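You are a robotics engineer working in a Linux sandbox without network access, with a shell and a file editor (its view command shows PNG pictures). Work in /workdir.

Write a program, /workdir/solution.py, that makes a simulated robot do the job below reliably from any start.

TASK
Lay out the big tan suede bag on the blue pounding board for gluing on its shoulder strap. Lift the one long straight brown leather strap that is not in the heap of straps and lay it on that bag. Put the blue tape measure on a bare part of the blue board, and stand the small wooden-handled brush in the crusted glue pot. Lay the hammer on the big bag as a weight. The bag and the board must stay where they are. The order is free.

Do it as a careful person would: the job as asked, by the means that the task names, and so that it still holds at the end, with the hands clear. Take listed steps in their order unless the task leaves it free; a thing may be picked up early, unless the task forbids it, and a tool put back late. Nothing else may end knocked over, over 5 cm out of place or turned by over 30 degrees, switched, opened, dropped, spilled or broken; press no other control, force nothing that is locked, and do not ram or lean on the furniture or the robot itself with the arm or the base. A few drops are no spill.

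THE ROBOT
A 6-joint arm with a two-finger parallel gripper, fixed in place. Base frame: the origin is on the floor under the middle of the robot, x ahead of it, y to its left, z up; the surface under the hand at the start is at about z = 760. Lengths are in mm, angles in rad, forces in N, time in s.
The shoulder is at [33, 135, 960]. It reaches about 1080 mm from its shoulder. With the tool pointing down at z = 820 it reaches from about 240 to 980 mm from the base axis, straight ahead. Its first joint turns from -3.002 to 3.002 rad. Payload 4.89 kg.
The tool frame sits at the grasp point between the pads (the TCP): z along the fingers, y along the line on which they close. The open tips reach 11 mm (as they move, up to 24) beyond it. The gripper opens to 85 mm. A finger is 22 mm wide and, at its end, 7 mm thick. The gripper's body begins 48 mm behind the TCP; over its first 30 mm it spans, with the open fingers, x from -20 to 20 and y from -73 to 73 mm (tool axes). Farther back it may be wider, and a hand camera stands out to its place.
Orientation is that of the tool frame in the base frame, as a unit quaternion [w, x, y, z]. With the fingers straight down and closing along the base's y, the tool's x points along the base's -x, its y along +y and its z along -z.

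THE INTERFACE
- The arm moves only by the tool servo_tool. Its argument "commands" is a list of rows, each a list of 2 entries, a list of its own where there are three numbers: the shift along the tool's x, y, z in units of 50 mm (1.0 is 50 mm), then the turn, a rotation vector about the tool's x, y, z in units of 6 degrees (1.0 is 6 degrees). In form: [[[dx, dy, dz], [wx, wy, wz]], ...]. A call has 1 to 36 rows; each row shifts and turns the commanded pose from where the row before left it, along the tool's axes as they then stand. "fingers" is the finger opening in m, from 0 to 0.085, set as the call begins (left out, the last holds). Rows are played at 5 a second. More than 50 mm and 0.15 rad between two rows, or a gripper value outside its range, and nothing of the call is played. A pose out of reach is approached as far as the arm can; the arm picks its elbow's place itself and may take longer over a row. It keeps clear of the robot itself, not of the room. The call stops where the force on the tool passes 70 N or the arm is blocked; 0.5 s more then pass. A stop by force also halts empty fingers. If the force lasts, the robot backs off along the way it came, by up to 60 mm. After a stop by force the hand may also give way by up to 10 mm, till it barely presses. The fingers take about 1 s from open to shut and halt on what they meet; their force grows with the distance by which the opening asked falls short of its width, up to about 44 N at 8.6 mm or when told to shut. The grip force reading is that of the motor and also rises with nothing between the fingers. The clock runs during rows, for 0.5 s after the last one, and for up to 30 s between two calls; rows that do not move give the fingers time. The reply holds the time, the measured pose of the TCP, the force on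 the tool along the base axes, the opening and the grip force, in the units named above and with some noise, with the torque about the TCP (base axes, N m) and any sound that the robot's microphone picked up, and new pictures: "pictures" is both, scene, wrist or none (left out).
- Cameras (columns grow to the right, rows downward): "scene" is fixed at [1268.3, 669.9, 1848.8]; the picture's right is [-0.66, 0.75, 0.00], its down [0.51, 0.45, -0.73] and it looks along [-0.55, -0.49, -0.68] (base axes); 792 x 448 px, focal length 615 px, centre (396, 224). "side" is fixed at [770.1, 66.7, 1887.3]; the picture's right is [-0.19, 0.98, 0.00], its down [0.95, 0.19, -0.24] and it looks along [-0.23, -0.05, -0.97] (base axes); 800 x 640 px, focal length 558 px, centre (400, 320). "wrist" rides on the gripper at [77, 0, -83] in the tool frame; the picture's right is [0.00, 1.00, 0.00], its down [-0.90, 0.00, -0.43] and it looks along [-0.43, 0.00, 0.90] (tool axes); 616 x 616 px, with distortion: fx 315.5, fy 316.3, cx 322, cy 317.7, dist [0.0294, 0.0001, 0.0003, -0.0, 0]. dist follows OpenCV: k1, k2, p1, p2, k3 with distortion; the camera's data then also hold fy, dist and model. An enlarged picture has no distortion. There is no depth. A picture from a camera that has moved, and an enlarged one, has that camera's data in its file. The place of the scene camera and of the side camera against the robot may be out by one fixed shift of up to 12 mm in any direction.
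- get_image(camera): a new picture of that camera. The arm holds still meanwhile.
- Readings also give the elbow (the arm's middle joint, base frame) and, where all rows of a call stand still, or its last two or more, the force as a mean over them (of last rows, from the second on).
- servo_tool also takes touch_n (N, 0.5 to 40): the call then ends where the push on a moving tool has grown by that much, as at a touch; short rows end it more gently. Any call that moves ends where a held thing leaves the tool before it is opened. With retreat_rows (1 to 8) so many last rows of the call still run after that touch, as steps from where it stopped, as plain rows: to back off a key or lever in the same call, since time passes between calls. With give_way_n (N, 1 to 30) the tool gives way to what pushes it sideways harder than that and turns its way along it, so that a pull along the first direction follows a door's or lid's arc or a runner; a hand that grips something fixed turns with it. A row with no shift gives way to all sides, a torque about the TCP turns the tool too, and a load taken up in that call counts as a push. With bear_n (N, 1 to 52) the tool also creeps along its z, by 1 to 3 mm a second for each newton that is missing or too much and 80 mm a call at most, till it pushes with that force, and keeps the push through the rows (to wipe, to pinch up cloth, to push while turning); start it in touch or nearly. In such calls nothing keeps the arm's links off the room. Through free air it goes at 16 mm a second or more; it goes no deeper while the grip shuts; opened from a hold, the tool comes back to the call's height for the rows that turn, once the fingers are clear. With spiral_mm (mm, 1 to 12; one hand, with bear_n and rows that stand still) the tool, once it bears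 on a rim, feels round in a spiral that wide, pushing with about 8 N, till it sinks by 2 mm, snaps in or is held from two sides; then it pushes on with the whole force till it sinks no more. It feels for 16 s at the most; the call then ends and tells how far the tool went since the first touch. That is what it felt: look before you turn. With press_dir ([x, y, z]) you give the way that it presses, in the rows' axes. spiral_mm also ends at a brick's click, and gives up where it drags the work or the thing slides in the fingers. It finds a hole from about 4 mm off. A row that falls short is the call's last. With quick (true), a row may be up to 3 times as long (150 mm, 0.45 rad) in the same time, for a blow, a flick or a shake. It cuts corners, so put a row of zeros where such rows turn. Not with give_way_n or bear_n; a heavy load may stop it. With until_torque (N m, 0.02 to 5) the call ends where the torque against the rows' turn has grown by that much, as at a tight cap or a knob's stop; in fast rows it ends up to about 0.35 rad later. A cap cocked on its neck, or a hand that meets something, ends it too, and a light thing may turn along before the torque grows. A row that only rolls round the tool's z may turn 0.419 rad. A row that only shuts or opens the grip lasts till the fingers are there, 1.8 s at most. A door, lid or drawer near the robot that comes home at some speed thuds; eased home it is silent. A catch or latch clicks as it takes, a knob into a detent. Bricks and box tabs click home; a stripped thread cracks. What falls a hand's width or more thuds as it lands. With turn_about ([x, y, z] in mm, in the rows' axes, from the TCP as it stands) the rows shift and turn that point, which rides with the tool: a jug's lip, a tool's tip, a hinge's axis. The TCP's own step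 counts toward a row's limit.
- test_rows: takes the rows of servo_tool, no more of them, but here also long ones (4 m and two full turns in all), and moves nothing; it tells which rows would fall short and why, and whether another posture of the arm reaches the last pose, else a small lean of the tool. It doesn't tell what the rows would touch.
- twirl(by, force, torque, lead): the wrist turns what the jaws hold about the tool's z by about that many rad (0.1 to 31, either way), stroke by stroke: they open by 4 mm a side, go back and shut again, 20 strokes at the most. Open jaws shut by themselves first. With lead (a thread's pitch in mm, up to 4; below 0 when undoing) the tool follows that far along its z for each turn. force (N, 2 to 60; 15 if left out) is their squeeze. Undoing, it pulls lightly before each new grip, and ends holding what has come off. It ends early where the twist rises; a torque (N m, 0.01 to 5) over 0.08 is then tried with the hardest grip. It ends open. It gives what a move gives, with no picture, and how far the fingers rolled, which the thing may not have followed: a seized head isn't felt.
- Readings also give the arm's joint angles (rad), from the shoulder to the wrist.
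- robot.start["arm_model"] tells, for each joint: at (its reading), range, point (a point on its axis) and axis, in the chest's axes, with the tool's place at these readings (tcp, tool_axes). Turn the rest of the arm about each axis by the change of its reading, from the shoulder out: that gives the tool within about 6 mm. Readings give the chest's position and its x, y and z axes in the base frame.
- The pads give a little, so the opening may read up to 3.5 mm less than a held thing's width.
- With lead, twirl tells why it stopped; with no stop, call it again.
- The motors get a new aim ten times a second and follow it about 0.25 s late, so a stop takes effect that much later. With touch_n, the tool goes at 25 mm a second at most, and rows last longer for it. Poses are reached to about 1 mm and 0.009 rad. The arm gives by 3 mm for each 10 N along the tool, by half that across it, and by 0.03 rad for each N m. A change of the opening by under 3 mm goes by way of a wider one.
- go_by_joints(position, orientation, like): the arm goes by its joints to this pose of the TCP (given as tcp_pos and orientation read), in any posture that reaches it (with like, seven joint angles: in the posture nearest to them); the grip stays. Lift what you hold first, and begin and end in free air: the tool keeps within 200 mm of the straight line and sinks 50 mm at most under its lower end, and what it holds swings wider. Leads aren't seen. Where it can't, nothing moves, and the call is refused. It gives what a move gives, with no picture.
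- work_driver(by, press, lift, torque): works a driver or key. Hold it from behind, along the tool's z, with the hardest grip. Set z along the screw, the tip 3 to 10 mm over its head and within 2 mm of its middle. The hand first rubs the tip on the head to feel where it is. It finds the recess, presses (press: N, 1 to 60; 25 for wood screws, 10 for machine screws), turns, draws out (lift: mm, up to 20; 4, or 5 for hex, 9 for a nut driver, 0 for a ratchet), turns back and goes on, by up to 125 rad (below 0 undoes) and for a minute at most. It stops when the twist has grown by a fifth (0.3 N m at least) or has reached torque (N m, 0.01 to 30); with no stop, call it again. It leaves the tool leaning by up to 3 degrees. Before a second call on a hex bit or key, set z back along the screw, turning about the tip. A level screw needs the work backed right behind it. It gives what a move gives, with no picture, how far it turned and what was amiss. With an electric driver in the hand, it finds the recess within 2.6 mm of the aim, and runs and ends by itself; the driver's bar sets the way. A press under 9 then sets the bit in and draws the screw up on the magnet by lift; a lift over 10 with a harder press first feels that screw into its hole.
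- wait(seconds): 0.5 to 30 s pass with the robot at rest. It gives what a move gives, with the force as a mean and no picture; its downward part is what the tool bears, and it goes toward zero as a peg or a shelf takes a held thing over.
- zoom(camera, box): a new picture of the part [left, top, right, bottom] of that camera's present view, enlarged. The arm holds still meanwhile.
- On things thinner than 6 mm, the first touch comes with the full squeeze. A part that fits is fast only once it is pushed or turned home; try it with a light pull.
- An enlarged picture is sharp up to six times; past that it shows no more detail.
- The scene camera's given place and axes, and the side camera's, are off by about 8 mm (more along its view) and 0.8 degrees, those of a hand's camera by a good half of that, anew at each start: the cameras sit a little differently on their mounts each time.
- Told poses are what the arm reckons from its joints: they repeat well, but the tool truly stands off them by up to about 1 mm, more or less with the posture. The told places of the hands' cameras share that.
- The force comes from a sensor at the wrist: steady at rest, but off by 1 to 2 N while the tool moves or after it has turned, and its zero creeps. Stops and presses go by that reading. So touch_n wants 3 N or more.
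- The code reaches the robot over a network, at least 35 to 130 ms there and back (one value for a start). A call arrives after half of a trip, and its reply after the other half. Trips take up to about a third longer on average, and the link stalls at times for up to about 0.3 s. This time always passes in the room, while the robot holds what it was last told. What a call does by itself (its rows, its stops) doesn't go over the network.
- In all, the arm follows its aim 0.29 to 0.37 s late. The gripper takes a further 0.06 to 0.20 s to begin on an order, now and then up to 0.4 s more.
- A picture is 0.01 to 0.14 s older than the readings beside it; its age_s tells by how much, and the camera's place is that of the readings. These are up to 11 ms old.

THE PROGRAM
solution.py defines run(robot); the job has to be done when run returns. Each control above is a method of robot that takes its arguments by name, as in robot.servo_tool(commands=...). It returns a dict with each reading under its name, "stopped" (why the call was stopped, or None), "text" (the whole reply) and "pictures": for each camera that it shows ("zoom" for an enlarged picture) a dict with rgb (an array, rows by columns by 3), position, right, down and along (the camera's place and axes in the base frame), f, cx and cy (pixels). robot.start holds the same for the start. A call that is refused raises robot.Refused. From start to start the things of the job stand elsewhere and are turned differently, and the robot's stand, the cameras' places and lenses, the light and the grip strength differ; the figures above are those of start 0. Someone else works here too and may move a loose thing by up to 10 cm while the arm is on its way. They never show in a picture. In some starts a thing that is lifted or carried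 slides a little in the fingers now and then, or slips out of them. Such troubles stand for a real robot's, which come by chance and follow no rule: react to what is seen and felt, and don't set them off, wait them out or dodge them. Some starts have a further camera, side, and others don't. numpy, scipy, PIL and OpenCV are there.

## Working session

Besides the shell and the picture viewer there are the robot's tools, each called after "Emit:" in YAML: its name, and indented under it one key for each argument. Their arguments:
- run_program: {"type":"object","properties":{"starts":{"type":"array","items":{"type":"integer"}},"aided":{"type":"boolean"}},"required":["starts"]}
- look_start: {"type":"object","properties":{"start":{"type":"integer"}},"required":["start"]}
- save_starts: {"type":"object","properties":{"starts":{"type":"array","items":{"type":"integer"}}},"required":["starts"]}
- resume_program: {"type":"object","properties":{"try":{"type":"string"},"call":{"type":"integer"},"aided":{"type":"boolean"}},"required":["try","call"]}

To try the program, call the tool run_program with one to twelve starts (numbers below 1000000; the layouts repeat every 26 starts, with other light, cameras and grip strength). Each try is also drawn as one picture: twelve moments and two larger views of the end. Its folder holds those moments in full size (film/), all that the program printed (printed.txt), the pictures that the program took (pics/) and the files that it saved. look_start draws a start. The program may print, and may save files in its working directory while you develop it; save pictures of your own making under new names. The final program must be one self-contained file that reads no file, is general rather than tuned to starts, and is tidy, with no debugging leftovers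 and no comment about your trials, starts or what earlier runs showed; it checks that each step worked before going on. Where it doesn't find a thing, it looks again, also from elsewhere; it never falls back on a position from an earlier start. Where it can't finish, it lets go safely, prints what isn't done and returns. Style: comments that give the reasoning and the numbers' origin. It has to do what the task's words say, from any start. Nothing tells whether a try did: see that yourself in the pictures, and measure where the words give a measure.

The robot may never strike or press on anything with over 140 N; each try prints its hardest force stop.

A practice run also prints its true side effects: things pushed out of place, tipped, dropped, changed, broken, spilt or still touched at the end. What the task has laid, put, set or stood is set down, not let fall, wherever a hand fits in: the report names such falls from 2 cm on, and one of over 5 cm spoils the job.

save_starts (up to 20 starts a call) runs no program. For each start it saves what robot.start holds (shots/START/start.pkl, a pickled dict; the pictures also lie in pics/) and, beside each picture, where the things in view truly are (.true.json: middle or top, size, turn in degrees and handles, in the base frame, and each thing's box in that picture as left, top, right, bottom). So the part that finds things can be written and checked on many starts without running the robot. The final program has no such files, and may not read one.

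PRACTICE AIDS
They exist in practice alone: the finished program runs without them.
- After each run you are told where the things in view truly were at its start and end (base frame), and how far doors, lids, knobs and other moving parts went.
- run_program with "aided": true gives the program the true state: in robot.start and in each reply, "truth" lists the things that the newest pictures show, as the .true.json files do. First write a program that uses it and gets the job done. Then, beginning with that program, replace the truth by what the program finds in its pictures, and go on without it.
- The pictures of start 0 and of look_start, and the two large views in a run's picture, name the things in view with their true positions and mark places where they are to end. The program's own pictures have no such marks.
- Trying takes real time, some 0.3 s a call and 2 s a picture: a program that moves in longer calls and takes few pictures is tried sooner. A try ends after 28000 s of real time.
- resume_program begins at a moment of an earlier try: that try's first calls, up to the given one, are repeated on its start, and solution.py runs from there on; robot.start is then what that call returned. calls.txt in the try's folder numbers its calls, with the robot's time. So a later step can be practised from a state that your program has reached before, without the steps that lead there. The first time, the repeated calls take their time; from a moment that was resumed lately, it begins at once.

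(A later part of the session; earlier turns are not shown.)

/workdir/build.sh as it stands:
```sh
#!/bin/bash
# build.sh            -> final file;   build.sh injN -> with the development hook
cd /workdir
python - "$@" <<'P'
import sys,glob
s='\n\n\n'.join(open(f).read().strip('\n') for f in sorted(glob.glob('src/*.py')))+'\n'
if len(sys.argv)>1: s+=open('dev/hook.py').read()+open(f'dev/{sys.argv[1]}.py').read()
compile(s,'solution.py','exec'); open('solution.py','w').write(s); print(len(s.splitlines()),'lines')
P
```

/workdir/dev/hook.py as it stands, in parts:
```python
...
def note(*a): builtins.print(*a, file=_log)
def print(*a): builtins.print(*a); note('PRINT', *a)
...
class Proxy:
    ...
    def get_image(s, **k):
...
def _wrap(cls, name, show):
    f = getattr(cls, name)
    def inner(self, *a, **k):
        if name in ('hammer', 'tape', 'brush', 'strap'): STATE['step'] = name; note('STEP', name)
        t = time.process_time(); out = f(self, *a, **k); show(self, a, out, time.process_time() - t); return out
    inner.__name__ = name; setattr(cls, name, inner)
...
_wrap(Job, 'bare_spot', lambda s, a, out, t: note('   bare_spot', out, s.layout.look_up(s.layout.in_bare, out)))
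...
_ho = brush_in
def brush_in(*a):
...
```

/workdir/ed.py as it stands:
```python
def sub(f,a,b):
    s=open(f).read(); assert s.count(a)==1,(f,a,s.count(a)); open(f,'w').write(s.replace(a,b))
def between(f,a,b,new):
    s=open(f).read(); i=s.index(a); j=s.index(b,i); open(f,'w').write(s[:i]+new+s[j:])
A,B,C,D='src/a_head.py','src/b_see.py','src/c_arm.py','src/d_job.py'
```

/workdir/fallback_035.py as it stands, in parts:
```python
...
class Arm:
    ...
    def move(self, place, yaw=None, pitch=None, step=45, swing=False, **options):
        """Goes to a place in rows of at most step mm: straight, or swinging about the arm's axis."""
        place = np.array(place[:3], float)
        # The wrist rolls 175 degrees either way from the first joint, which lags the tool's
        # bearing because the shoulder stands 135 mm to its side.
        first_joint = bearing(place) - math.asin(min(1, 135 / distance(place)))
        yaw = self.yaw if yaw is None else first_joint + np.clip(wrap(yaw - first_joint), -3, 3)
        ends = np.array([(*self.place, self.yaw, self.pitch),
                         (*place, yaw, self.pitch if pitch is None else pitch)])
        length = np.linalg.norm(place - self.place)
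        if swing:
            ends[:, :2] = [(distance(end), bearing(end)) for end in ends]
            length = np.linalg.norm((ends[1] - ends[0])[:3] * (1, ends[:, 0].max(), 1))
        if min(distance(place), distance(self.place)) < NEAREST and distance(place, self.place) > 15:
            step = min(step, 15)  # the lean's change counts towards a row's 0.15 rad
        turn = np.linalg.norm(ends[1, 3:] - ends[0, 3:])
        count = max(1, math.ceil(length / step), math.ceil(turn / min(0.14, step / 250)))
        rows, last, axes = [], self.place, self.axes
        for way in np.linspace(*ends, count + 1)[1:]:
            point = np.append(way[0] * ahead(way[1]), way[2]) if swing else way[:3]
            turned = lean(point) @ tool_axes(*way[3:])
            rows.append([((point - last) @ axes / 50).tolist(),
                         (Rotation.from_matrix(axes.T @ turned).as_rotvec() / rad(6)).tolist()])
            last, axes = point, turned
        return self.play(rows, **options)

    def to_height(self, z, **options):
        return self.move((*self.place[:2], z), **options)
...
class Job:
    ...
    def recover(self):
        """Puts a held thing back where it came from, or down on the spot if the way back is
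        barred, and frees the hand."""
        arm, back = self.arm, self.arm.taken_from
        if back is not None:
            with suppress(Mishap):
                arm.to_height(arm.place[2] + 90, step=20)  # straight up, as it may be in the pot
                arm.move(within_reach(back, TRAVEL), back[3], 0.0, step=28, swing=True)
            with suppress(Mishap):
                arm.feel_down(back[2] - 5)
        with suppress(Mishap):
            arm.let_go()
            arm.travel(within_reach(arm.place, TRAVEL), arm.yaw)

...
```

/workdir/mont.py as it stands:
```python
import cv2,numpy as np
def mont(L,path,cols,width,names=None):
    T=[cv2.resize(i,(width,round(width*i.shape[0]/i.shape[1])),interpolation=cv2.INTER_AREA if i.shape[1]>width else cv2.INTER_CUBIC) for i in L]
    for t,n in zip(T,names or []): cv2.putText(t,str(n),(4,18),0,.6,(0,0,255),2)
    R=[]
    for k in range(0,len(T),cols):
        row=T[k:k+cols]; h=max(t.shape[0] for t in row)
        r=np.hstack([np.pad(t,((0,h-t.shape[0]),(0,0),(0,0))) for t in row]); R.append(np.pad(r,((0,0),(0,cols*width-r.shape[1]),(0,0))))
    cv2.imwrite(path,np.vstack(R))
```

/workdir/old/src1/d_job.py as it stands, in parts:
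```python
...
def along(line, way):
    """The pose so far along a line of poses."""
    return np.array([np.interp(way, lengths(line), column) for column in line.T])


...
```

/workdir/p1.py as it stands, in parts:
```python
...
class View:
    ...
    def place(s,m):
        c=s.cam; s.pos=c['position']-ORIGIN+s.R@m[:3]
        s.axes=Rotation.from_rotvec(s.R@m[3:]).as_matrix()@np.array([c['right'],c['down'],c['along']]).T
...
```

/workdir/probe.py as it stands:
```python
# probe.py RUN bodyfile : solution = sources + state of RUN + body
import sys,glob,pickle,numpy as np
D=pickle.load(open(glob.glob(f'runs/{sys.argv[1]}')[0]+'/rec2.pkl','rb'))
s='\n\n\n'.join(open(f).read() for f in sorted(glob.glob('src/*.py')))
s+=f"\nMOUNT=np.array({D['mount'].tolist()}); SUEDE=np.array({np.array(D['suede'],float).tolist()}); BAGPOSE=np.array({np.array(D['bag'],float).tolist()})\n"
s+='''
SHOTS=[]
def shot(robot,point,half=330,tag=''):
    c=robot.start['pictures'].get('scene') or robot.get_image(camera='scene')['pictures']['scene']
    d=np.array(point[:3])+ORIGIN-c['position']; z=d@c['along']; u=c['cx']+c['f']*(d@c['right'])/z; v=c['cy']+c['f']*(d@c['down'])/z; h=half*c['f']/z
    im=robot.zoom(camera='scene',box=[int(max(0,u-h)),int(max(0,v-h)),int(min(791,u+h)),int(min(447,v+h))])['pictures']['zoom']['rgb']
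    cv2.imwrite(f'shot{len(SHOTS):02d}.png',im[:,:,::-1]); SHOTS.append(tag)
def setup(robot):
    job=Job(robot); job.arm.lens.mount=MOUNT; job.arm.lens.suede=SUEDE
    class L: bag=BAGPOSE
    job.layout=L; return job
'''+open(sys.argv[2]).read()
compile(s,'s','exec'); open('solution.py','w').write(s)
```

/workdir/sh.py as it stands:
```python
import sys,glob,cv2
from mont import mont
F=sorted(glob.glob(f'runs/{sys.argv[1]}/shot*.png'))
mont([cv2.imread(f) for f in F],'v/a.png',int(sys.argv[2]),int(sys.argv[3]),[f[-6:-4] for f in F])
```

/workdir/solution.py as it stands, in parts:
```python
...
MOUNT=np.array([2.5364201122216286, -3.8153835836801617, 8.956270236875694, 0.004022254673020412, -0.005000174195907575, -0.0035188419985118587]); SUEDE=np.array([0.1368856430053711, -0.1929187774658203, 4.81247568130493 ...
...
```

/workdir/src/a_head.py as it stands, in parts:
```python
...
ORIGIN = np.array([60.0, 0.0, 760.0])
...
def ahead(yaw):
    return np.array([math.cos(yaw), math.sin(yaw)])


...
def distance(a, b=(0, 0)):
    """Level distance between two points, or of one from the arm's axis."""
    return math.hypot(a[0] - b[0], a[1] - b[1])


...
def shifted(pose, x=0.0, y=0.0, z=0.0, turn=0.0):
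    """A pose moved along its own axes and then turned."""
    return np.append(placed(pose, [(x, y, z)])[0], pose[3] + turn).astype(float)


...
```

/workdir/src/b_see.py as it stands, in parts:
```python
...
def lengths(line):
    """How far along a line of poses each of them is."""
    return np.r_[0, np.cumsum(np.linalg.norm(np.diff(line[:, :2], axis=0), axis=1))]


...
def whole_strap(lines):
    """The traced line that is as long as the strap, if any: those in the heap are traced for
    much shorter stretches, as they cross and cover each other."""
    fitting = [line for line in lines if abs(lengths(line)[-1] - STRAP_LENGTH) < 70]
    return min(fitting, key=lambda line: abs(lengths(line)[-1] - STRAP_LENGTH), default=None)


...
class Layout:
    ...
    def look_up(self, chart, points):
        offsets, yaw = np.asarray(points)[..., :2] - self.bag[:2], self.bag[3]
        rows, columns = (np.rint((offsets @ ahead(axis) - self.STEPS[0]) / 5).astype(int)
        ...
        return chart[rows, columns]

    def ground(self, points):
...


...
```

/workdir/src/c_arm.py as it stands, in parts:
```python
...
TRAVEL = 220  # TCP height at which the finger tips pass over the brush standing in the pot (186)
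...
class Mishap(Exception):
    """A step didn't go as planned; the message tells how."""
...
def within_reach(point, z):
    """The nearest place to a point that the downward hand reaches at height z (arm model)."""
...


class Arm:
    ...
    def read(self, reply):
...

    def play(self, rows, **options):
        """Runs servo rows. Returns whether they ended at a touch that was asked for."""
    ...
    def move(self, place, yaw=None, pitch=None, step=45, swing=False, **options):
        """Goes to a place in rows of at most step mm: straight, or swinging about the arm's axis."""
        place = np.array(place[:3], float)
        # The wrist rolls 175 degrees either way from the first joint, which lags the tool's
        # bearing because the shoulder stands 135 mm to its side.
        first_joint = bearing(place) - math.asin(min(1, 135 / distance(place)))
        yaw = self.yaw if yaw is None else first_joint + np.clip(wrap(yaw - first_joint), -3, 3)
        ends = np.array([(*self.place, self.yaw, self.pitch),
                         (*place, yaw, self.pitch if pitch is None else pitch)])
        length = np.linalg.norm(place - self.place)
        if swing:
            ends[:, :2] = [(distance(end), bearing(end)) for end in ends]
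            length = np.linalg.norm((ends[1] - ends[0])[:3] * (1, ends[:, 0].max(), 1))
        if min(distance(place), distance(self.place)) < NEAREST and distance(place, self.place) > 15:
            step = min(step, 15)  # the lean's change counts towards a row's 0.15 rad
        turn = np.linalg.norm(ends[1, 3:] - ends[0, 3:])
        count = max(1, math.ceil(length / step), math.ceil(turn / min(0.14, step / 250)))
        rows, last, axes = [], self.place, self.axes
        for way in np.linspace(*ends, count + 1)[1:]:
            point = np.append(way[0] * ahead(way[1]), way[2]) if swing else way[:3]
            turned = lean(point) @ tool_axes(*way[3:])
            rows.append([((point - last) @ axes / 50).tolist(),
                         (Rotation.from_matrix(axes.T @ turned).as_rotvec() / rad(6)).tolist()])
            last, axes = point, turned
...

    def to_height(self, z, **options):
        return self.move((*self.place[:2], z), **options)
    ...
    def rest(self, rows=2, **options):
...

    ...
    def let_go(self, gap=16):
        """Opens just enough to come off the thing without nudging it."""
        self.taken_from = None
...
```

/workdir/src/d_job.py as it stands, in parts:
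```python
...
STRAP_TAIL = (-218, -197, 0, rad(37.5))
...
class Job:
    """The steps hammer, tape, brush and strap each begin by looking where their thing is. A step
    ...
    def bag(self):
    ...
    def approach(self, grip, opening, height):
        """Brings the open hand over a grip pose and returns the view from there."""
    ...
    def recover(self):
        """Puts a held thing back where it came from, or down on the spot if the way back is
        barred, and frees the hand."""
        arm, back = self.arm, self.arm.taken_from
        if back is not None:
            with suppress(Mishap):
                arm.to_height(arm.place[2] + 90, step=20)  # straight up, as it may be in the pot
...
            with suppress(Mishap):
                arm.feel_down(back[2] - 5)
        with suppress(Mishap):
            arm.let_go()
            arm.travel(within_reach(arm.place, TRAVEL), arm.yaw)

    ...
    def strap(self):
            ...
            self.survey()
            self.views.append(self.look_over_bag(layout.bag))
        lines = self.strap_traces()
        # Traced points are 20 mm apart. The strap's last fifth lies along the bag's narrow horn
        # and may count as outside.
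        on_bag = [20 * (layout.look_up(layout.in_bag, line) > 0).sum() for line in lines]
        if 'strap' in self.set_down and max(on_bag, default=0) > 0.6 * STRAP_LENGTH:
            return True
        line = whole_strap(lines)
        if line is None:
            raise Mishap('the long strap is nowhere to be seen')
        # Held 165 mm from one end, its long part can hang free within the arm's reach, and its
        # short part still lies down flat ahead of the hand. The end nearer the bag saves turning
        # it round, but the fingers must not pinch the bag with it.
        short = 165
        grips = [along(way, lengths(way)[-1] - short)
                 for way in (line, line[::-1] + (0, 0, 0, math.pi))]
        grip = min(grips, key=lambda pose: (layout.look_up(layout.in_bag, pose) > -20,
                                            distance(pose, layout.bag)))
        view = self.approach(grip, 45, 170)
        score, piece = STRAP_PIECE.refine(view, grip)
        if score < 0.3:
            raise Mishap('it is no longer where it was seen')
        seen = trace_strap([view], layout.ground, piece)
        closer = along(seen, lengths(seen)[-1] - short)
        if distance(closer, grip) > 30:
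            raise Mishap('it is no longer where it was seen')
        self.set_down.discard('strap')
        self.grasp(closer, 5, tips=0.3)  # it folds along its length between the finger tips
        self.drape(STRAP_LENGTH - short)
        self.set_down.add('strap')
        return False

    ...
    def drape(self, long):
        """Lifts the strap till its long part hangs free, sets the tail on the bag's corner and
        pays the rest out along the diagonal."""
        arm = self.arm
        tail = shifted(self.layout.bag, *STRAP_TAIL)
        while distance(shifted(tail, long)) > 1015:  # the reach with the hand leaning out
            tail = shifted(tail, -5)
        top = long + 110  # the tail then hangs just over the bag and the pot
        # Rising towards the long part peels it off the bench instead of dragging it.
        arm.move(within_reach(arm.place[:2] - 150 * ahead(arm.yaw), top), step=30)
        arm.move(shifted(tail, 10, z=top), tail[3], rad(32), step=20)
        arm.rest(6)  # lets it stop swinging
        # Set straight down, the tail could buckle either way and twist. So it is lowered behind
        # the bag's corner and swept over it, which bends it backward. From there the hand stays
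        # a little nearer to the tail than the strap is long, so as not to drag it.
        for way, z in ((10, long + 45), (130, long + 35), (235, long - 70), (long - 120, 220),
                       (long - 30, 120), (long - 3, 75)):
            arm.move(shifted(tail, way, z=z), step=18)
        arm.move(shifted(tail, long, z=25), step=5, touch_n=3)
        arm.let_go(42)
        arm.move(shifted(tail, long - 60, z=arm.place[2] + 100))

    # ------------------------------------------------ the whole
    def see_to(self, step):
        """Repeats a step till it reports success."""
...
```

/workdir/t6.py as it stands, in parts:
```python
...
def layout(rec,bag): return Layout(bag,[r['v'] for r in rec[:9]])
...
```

```bash
cd /workdir && python - <<'E'
from ed import *
s=open(D).read()
if 'hand upright first' not in s:
    sub(D,"""                arm.move(within_reach(back, TRAVEL), back[3], 0.0, step=28, swing=True)
""","""                # The hand upright first: lying level, it has few headings within reach.
                arm.move(within_reach(arm.place, max(TRAVEL, arm.place[2])), pitch=0.0, step=30)
                arm.move(within_reach(back, TRAVEL), back[3], step=28, swing=True)
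""")
    sub(C,"""        return self.play(rows, **options)

    def to_height""","""        touched = self.play(rows, **options)
        if not touched and np.linalg.norm(self.place - place) > 25:  # no stop is told for this
            raise Mishap("the arm didn't reach its goal")
        return touched

    def to_height""")
    h=open('dev/hook.py').read()
    h=h.replace("_ho = brush_in","_wrap(Arm, 'move', lambda s, a, out, t: (not out and np.linalg.norm(s.place - np.array(a[0][:3])) > 5) and note('SHORT', np.round(s.place - np.array(a[0][:3]))))\n_ho = brush_in")
    open('dev/hook.py','w').write(h)
E
cat > dev/p_film.py <<'E'
def run(robot):
    job=setup(robot); arm=job.arm; long=475; arm.taken_from=np.append(arm.place,arm.yaw)
    tail=shifted(BAGPOSE,*STRAP_TAIL)
    def pic(tag):
        shot(robot,shifted(tail,120,z=250),half=380)
        r=robot.get_image(camera='wrist'); s={t['name']:t for t in r['truth']}.get('long shoulder strap',{})
        c=[v for k,v in s.items() if 'corner' in k]
        if c:
            c=np.array(c[0])-ORIGIN; d=c[:,:2]-tail[:2]
            print(tag,np.c_[d@ahead(tail[3]),d@ahead(tail[3]+math.pi/2),c[:,2]].round().astype(int).tolist())
    pic('hang')
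    for way,z in ((10,long+45),(70,long+40),(130,long+35),(180,long-15),(235,long-70),(long-120,220),(long-30,120)):
        arm.move(shifted(tail,way,z=z),step=18); pic((way,z))
E
python probe.py 036_start795998 dev/p_film.py
```

```text
(no output)
```

Emit:
resume_program:
  try: "035_start795998"
  call: 156
  aided: true

```text
start 795998: the program ran to its end; ended at 277 s after 31 calls; force stops 0; side effects: strap is still touched; picture: runs/038_start795998/film.png
truly, at the start (base frame, mm): long shoulder strap middle [350.0, 49.0, 761.0], its own corners [[329.0, 369.0, 761.0], [345.0, -271.0, 761.0], [371.0, -270.0, 761.0], [355.0, 369.0, 761.0]], 100% lying open; suede shoulder bag middle [704.0, 412.0, 788.0]; tape measure middle [460.0, 27.0, 793.0], turned 112.0 degrees; pounding board top [775.0, 335.0, 770.0], turned -87.0 degrees; glue brush middle [466.0, -76.0, 763.0], turned 27.0 degrees; crusted glue pot middle [500.0, -200.0, 801.0], turned -90.0 degrees; cobbler's hammer middle [635.0, -208.0, 774.0], turned -90.0 degrees
truly, at the end (base frame, mm): long shoulder strap middle [754.0, 422.0, 818.0], its own corners [[966.0, 556.0, 785.0], [512.0, 257.0, 836.0], [528.0, 237.0, 829.0], [975.0, 532.0, 783.0]], 95% lying open; suede shoulder bag middle [705.0, 413.0, 786.0]; tape measure middle [611.0, 127.0, 803.0], turned 179.0 degrees; pounding board top [775.0, 335.0, 770.0], turned -87.0 degrees; glue brush middle [509.0, -159.0, 868.0], turned -104.0 degrees; crusted glue pot middle [501.0, -192.0, 801.0], turned -91.0 degrees; cobbler's hammer middle [795.0, 249.0, 793.0], turned -55.0 degrees; front D-ring middle [770.0, 454.0, 780.0], turned 74.0 degrees; back D-ring middle [906.0, 414.0, 772.0], turned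 -106.0 degrees; blue pounding board middle [775.0, 335.0, 765.0], turned -87.0 degrees; black earbud case middle [1137.0, 631.0, 777.0], turned -66.0 degrees; teal flask middle [1119.0, 756.0, 875.0], turned -90.0 degrees; flask lid middle [1112.0, 770.0, 933.0], turned -90.0 degrees; black phone middle [1211.0, 651.0, 840.0], turned -108.0 degrees; clear plastic bag middle [745.0, 789.0, 624.0]; packing tape roll middle [1204.0, 660.0, 800.0], turned -90.0 degrees
hang [[136, -38, 477], [143, -13, 478], [-31, 22, 141], [-34, -6, 273]]
(10, 520) [[142, -33, 417], [148, -8, 418], [-18, 35, 78], [-28, -8, 418]]
(70, 515) [[197, -25, 407], [204, 0, 410], [13, 18, 72], [12, -7, 72]]
(130, 510) [[261, -36, 406], [268, -12, 408], [50, 10, 71], [48, -16, 71]]
(180, 460) [[311, -38, 356], [317, -13, 358], [50, 10, 71], [51, -15, 67]]
(235, 405) [[362, -33, 297], [368, -8, 298], [49, 12, 73], [50, -13, 67]]
(355, 220) [[482, -33, 113], [489, -8, 114], [51, 12, 75], [51, -13, 69]]
(445, 120) [[584, -41, 24], [591, -16, 26], [48, 13, 76], [49, -13, 69]]
```

```bash
cd /workdir && python sh.py $(ls runs | tail -1) 4 390
```

```text
(no output)
```

View /workdir/v/a.png

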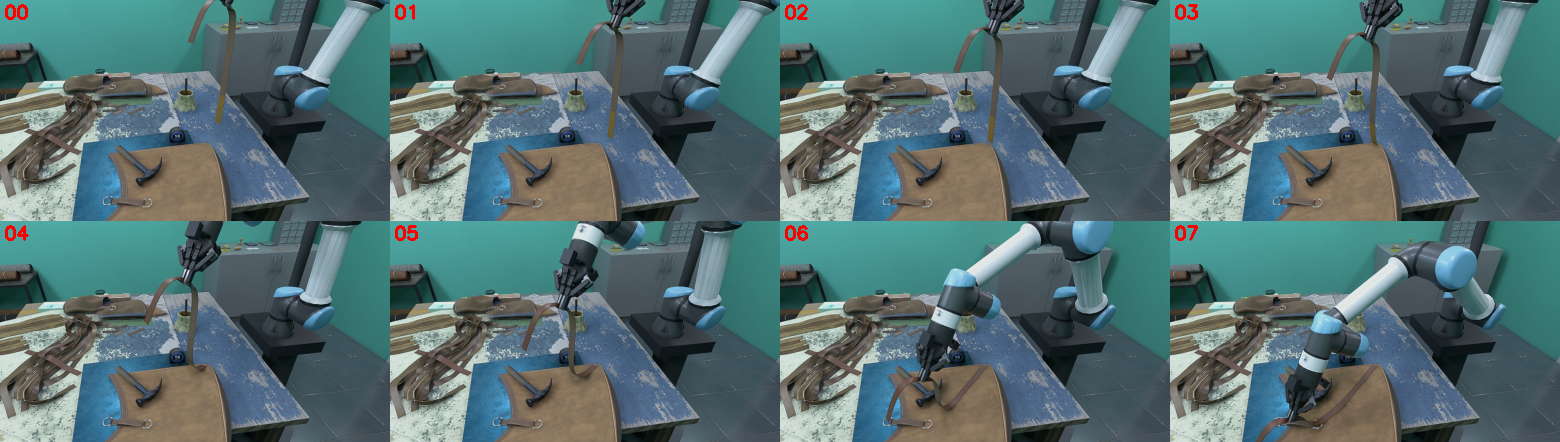

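```bash
cd /workdir && cat > dev/p_rep.py <<'E'
import pickle
def run(robot):
    job=setup(robot); arm=job.arm; long=475; arm.taken_from=np.append(arm.place,arm.yaw)
    tail=shifted(BAGPOSE,*STRAP_TAIL); k=0; V=[]
    def state(r):
        s={t['name']:t for t in r['truth']}.get('long shoulder strap',{})
        c=[v for k,v in s.items() if 'corner' in k]
        if not c: return None
        c=np.array(c[0])-ORIGIN; d=c[:,:2]-tail[:2]
        q=np.c_[d@ahead(tail[3]),d@ahead(tail[3]+math.pi/2),c[:,2]].round().astype(int)
        return q[2:].tolist(),s.get('lies_open')
    for dz,dy in CASES:
        for way,z in ((10,long+45+dz),(130,long+35+dz),(235,long-70+dz/2),(long-120,220)):
            arm.move(shifted(tail,way,dy*(way<200),z=z),step=18)
        arm.rest(); r=robot.get_image(camera='wrist'); p=r['pictures']['wrist']
        V.append((p,arm.place.copy(),arm.axes.copy(),arm.opening))
        cv2.imwrite(f'shot{k:02d}.png',p['rgb'][:400,120:520,::-1]); k+=1
        print(dz,dy,state(r))
        arm.move(shifted(tail,130,z=long+110),step=25)
        arm.move(shifted(tail,10,z=long+110),step=20); arm.rest(6)
    pickle.dump((V,BAGPOSE,MOUNT,SUEDE),open('views.pkl','wb'))
CASES=[(0,0),(12,0),(24,0),(36,0),(12,-12),(12,12),(-12,0),(-24,0),(-12,-12),(-12,12),(-24,-12),(-24,12)]
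E
python probe.py 036_start795998 dev/p_rep.py
```

```text
(no output)
```

Emit:
resume_program:
  try: "035_start795998"
  call: 156
  aided: true

```text
start 795998: the program ran to its end; ended at 483 s after 108 calls; force stops 0; side effects: strap is still touched; picture: runs/039_start795998/film.png
truly, at the start (base frame, mm): long shoulder strap middle [350.0, 49.0, 761.0], its own corners [[329.0, 369.0, 761.0], [345.0, -271.0, 761.0], [371.0, -270.0, 761.0], [355.0, 369.0, 761.0]], 100% lying open; suede shoulder bag middle [704.0, 412.0, 788.0]; tape measure middle [460.0, 27.0, 793.0], turned 112.0 degrees; pounding board top [775.0, 335.0, 770.0], turned -87.0 degrees; glue brush middle [466.0, -76.0, 763.0], turned 27.0 degrees; crusted glue pot middle [500.0, -200.0, 801.0], turned -90.0 degrees; cobbler's hammer middle [635.0, -208.0, 774.0], turned -90.0 degrees
truly, at the end (base frame, mm): long shoulder strap middle [486.0, 217.0, 1180.0], its own corners [[598.0, 305.0, 1241.0], [439.0, 197.0, 904.0], [453.0, 175.0, 905.0], [610.0, 282.0, 1239.0]], 34% lying open; suede shoulder bag middle [705.0, 413.0, 786.0]; tape measure middle [611.0, 127.0, 803.0], turned 179.0 degrees; pounding board top [775.0, 335.0, 770.0], turned -87.0 degrees; glue brush middle [509.0, -159.0, 868.0], turned -104.0 degrees; crusted glue pot middle [501.0, -192.0, 801.0], turned -91.0 degrees; cobbler's hammer middle [795.0, 249.0, 793.0], turned -55.0 degrees
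0 0 ([[129, 47, 83], [122, 16, 72]], 0.86)
12 0 ([[70, -12, 64], [75, -37, 59]], 0.74)
24 0 ([[90, 29, 70], [86, 5, 63]], 0.71)
36 0 ([[127, 46, 86], [121, 16, 73]], 0.83)
12 -12 ([[116, 57, 74], [132, -11, 71]], 0.55)
12 12 ([[78, 74, 91], [68, 50, 85]], 0.72)
-12 0 ([[28, 1, 73], [31, -23, 66]], 0.8)
-24 0 ([[1, 34, 76], [0, 9, 68]], 0.86)
-12 -12 ([[50, -35, 62], [52, -60, 60]], 0.78)
-12 12 ([[156, 37, 75], [172, -87, 51]], 0.66)
-24 -12 ([[27, -27, 65], [33, -52, 60]], 0.79)
-24 12 ([[-14, 56, 71], [-17, 31, 64]], 0.88)
```

```bash
cd /workdir && python sh.py $(ls runs | tail -1) 6 260
```

```text
(no output)
```

View /workdir/v/a.png

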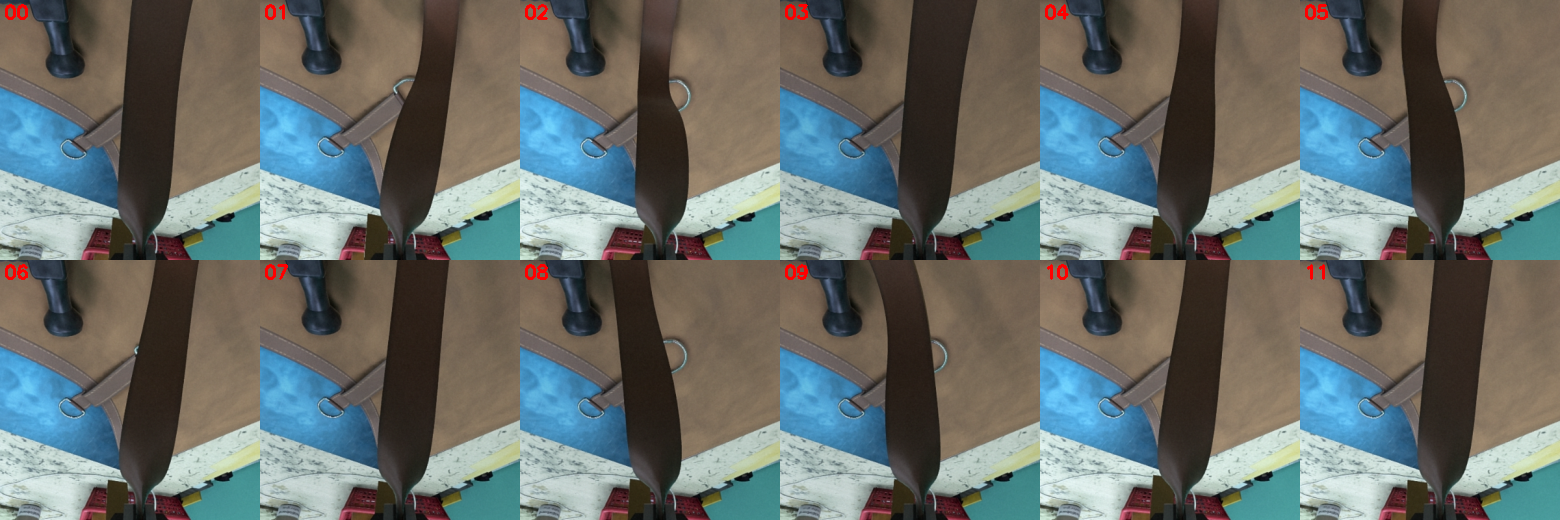

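```bash
cd /workdir && cat > dev/p_rep.py <<'E'
def run(robot):
    job=setup(robot); arm=job.arm; long=475; arm.taken_from=np.append(arm.place,arm.yaw)
    tail=shifted(BAGPOSE,*STRAP_TAIL)
    for dz,dy in CASES:
        for way,z in ((10,long+45+dz),(130,long+35+dz),(235,long-70+dz/2),(long-120,220),(long-30,120),(long-3,75)):
            arm.move(shifted(tail,way,dy*(way<200),z=z),step=18)
        shot(robot,shifted(tail,200,z=80),half=260)
        arm.move(shifted(tail,235,z=long-50),step=30)
        arm.move(shifted(tail,130,z=long+110),step=25)
        arm.move(shifted(tail,10,z=long+110),step=20); arm.rest(6)
CASES=[(0,0),(15,0),(30,0),(15,-12),(15,12),(0,12),(-20,0),(-20,-12),(-20,12),(-35,0),(-35,-12),(-35,12)]
E
python probe.py 036_start795998 dev/p_rep.py
```

```text
(no output)
```

Emit:
resume_program:
  try: "035_start795998"
  call: 156

```text
start 795998: the program ran to its end; ended at 534 s after 144 calls; force stops 0; side effects: strap is still touched; picture: runs/040_start795998/film.png
truly, at the start (base frame, mm): long shoulder strap middle [350.0, 49.0, 761.0], its own corners [[329.0, 369.0, 761.0], [345.0, -271.0, 761.0], [371.0, -270.0, 761.0], [355.0, 369.0, 761.0]], 100% lying open; suede shoulder bag middle [704.0, 412.0, 788.0]; tape measure middle [460.0, 27.0, 793.0], turned 112.0 degrees; pounding board top [775.0, 335.0, 770.0], turned -87.0 degrees; glue brush middle [466.0, -76.0, 763.0], turned 27.0 degrees; crusted glue pot middle [500.0, -200.0, 801.0], turned -90.0 degrees; cobbler's hammer middle [635.0, -208.0, 774.0], turned -90.0 degrees
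truly, at the end (base frame, mm): long shoulder strap middle [484.0, 239.0, 1182.0], its own corners [[600.0, 303.0, 1242.0], [432.0, 263.0, 910.0], [445.0, 240.0, 907.0], [611.0, 279.0, 1240.0]], 31% lying open; suede shoulder bag middle [705.0, 413.0, 786.0]; tape measure middle [611.0, 127.0, 803.0], turned 179.0 degrees; pounding board top [775.0, 335.0, 770.0], turned -87.0 degrees; glue brush middle [509.0, -159.0, 868.0], turned -104.0 degrees; crusted glue pot middle [501.0, -192.0, 801.0], turned -91.0 degrees; cobbler's hammer middle [795.0, 249.0, 793.0], turned -55.0 degrees
```

```bash
cd /workdir && python sh.py $(ls runs | tail -1) 4 390; cp fallback_035.py solution.py
```

```text
(no output)
```

View /workdir/v/a.png

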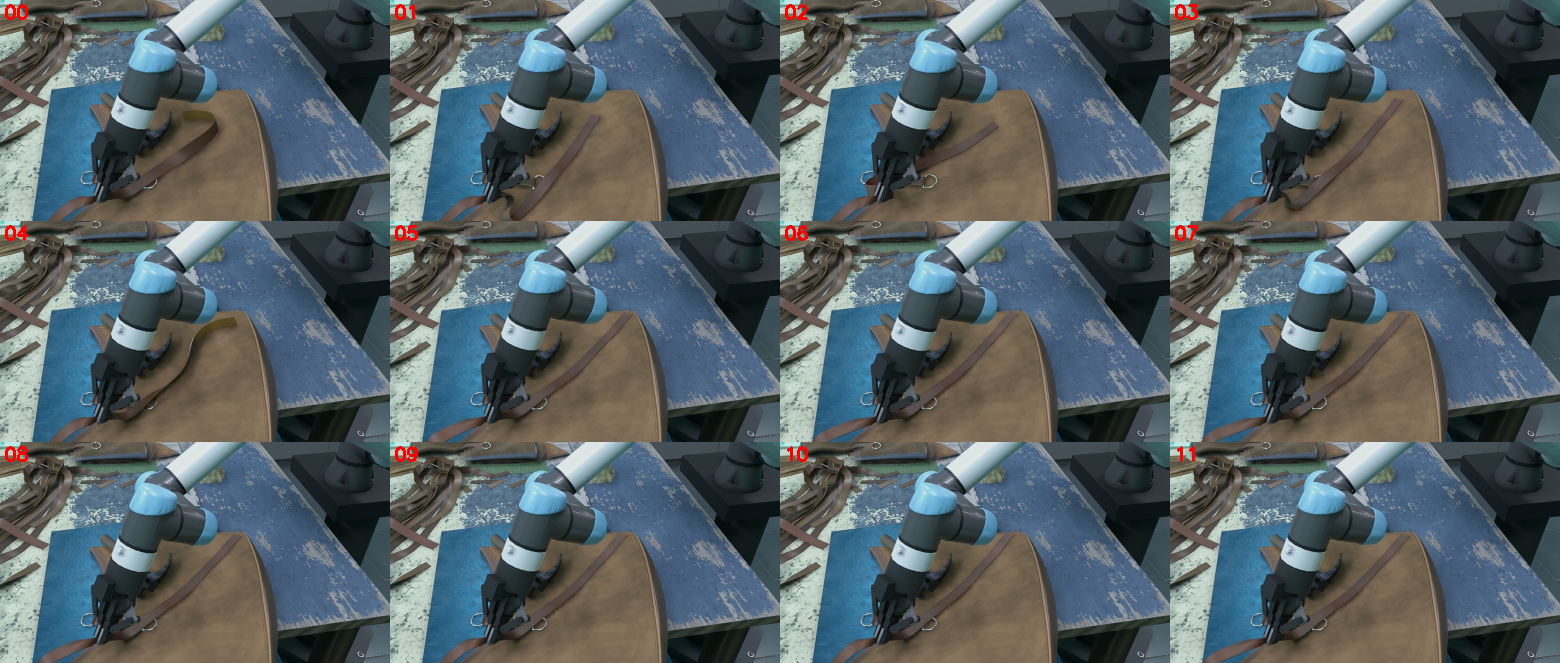

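```bash
cd /workdir && python - <<'E'
from ed import *
between(D,"        # Set straight down, the tail could buckle","            arm.move(shifted(tail, way, z=z), step=18)",'''        # Set straight down, the tail could buckle either way and twist. So it is lowered behind
        # the bag's corner, to some 30 mm under its top (70), and swept over it, which bends it
        # backward. From there the hand stays a little nearer to the tail than the strap is long,
        # so as not to drag it.
        for way, z in ((10, long + 20), (130, long + 10), (235, long - 82), (long - 120, 220),
                       (long - 30, 120), (long - 3, 75)):
''')
between(D,"        line = whole_strap(lines)\n        if line is None:\n            raise Mishap('the long strap","        view = self.approach(grip, 45, 170)",'''        # Held 165 mm from one end, its long part can hang free within the arm's reach, and its
        # short part still lies down flat ahead of the hand.
        line, short = whole_strap(lines), 165
        if line is not None:
            # The end nearer the bag saves turning it round, but the fingers must not pinch the bag.
            grips = [along(way, lengths(way)[-1] - short)
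                     for way in (line, line[::-1] + (0, 0, 0, math.pi))]
            grip = min(grips, key=lambda pose: (layout.look_up(layout.in_bag, pose) > -20,
                                                distance(pose, layout.bag)))
        elif 'strap' in self.set_down:
            grip = self.last_seen['strap']  # if the tail has curled up, this part still lies flat
        else:
            raise Mishap('the long strap is nowhere to be seen')
''')
sub(D,"""        arm.let_go(42)
""","""        arm.let_go(42)
        self.last_seen['strap'] = shifted(tail, long, z=self.layout.ground(arm.place))
""")
E
cat > dev/p_curl.py <<'E'
def run(robot):
    job=Job(robot); job.see_to(job.bag); job.stale=True
    g=shifted(shifted(job.layout.bag,*STRAP_TAIL),475); g[2]=job.layout.ground(g)
    job.last_seen['strap']=g; job.set_down.add('strap')
    print(job.see_to(job.strap))
E
python probe.py 036_start795998 dev/p_curl.py; sed -n '/    def strap(self)/,/    def strap_traces/p' src/d_job.py
```

```text
    def strap(self):
        layout = self.layout
        if self.stale:
            self.survey()
            self.views.append(self.look_over_bag(layout.bag))
        lines = self.strap_traces()
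        # Traced points are 20 mm apart. The strap's last fifth lies along the bag's narrow horn
        # and may count as outside.
        on_bag = [20 * (layout.look_up(layout.in_bag, line) > 0).sum() for line in lines]
        if 'strap' in self.set_down and max(on_bag, default=0) > 0.6 * STRAP_LENGTH:
            return True
        # Held 165 mm from one end, its long part can hang free within the arm's reach, and its
        # short part still lies down flat ahead of the hand.
        line, short = whole_strap(lines), 165
        if line is not None:
            # The end nearer the bag saves turning it round, but the fingers must not pinch the bag.
            grips = [along(way, lengths(way)[-1] - short)
                     for way in (line, line[::-1] + (0, 0, 0, math.pi))]
            grip = min(grips, key=lambda pose: (layout.look_up(layout.in_bag, pose) > -20,
                                                distance(pose, layout.bag)))
        elif 'strap' in self.set_down:
            grip = self.last_seen['strap']  # if the tail has curled up, this part still lies flat
        else:
            raise Mishap('the long strap is nowhere to be seen')
        view = self.approach(grip, 45, 170)
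        score, piece = STRAP_PIECE.refine(view, grip)
        if score < 0.3:
            raise Mishap('it is no longer where it was seen')
        seen = trace_strap([view], layout.ground, piece)
        closer = along(seen, lengths(seen)[-1] - short)
        if distance(closer, grip) > 30:
            raise Mishap('it is no longer where it was seen')
        self.set_down.discard('strap')
        self.grasp(closer, 5, tips=0.3)  # it folds along its length between the finger tips
        self.drape(STRAP_LENGTH - short)
        self.set_down.add('strap')
        return False

    def strap_traces(self):
```

Emit:
resume_program:
  try: "035_start795998"
  call: 165

```text
start 795998: the program ran to its end; ended at 610 s after 255 calls; force stops 0; side effects: none; picture: runs/041_start795998/film.png
truly, at the start (base frame, mm): long shoulder strap middle [350.0, 49.0, 761.0], its own corners [[329.0, 369.0, 761.0], [345.0, -271.0, 761.0], [371.0, -270.0, 761.0], [355.0, 369.0, 761.0]], 100% lying open; suede shoulder bag middle [704.0, 412.0, 788.0]; tape measure middle [460.0, 27.0, 793.0], turned 112.0 degrees; pounding board top [775.0, 335.0, 770.0], turned -87.0 degrees; glue brush middle [466.0, -76.0, 763.0], turned 27.0 degrees; crusted glue pot middle [500.0, -200.0, 801.0], turned -90.0 degrees; cobbler's hammer middle [635.0, -208.0, 774.0], turned -90.0 degrees
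truly, at the end (base frame, mm): long shoulder strap middle [780.0, 441.0, 793.0], its own corners [[1032.0, 605.0, 769.0], [680.0, 276.0, 779.0], [683.0, 267.0, 804.0], [1043.0, 583.0, 761.0]], 92% lying open; suede shoulder bag middle [704.0, 413.0, 786.0]; tape measure middle [611.0, 127.0, 803.0], turned 179.0 degrees; pounding board top [775.0, 335.0, 770.0], turned -87.0 degrees; glue brush middle [509.0, -159.0, 868.0], turned -104.0 degrees; crusted glue pot middle [501.0, -192.0, 801.0], turned -91.0 degrees; cobbler's hammer middle [795.0, 249.0, 793.0], turned -55.0 degrees; blue pounding board middle [775.0, 335.0, 765.0], turned -87.0 degrees; front D-ring middle [769.0, 454.0, 780.0], turned 74.0 degrees; back D-ring middle [906.0, 414.0, 772.0], turned -106.0 degrees
strap: it is out of reach
strap: it is out of reach
strap: it is out of reach
strap: it is out of reach
strap: it is out of reach
strap: it is out of reach
strap: it is out of reach
False
```

```bash
cd /workdir && python - <<'E'
from ed import *
between(D,"        # Held 165 mm from one end, its long part can hang","        view = self.approach(grip, 45, 170)",'''        line = whole_strap(lines)
        if line is None:
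            raise Mishap('the long strap is nowhere to be seen')
        # Held 165 mm from one end, its long part can hang free within the arm's reach, and its
        # short part still lies down flat ahead of the hand. The end nearer the bag saves turning
        # it round, but the fingers must not pinch the bag with it.
        short = 165
        grips = [along(way, lengths(way)[-1] - short)
                 for way in (line, line[::-1] + (0, 0, 0, math.pi))]
        grip = min(grips, key=lambda pose: (layout.look_up(layout.in_bag, pose) > -20,
                                            distance(pose, layout.bag)))
''')
sub(D,"""        self.last_seen['strap'] = shifted(tail, long, z=self.layout.ground(arm.place))
""","")
E
./build.sh; diff fallback_035.py solution.py
```

```text
999 lines
508c508,511
<         return self.play(rows, **options)
---
>         touched = self.play(rows, **options)
>         if not touched and np.linalg.norm(self.place - place) > 25:  # no stop is told for this
>             raise Mishap("the arm didn't reach its goal")
>         return touched
696c699,701
<                 arm.move(within_reach(back, TRAVEL), back[3], 0.0, step=28, swing=True)
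---
>                 # The hand upright first: lying level, it has few headings within reach.
>                 arm.move(within_reach(arm.place, max(TRAVEL, arm.place[2])), pitch=0.0, step=30)
>                 arm.move(within_reach(back, TRAVEL), back[3], step=28, swing=True)
952,954c957,960
<         # the bag's corner and swept over it, which bends it backward. From there the hand stays
<         # a little nearer to the tail than the strap is long, so as not to drag it.
<         for way, z in ((10, long + 45), (130, long + 35), (235, long - 70), (long - 120, 220),
---
>         # the bag's corner, to some 30 mm under its top (70), and swept over it, which bends it
>         # backward. From there the hand stays a little nearer to the tail than the strap is long,
>         # so as not to drag it.
>         for way, z in ((10, long + 20), (130, long + 10), (235, long - 82), (long - 120, 220),
```

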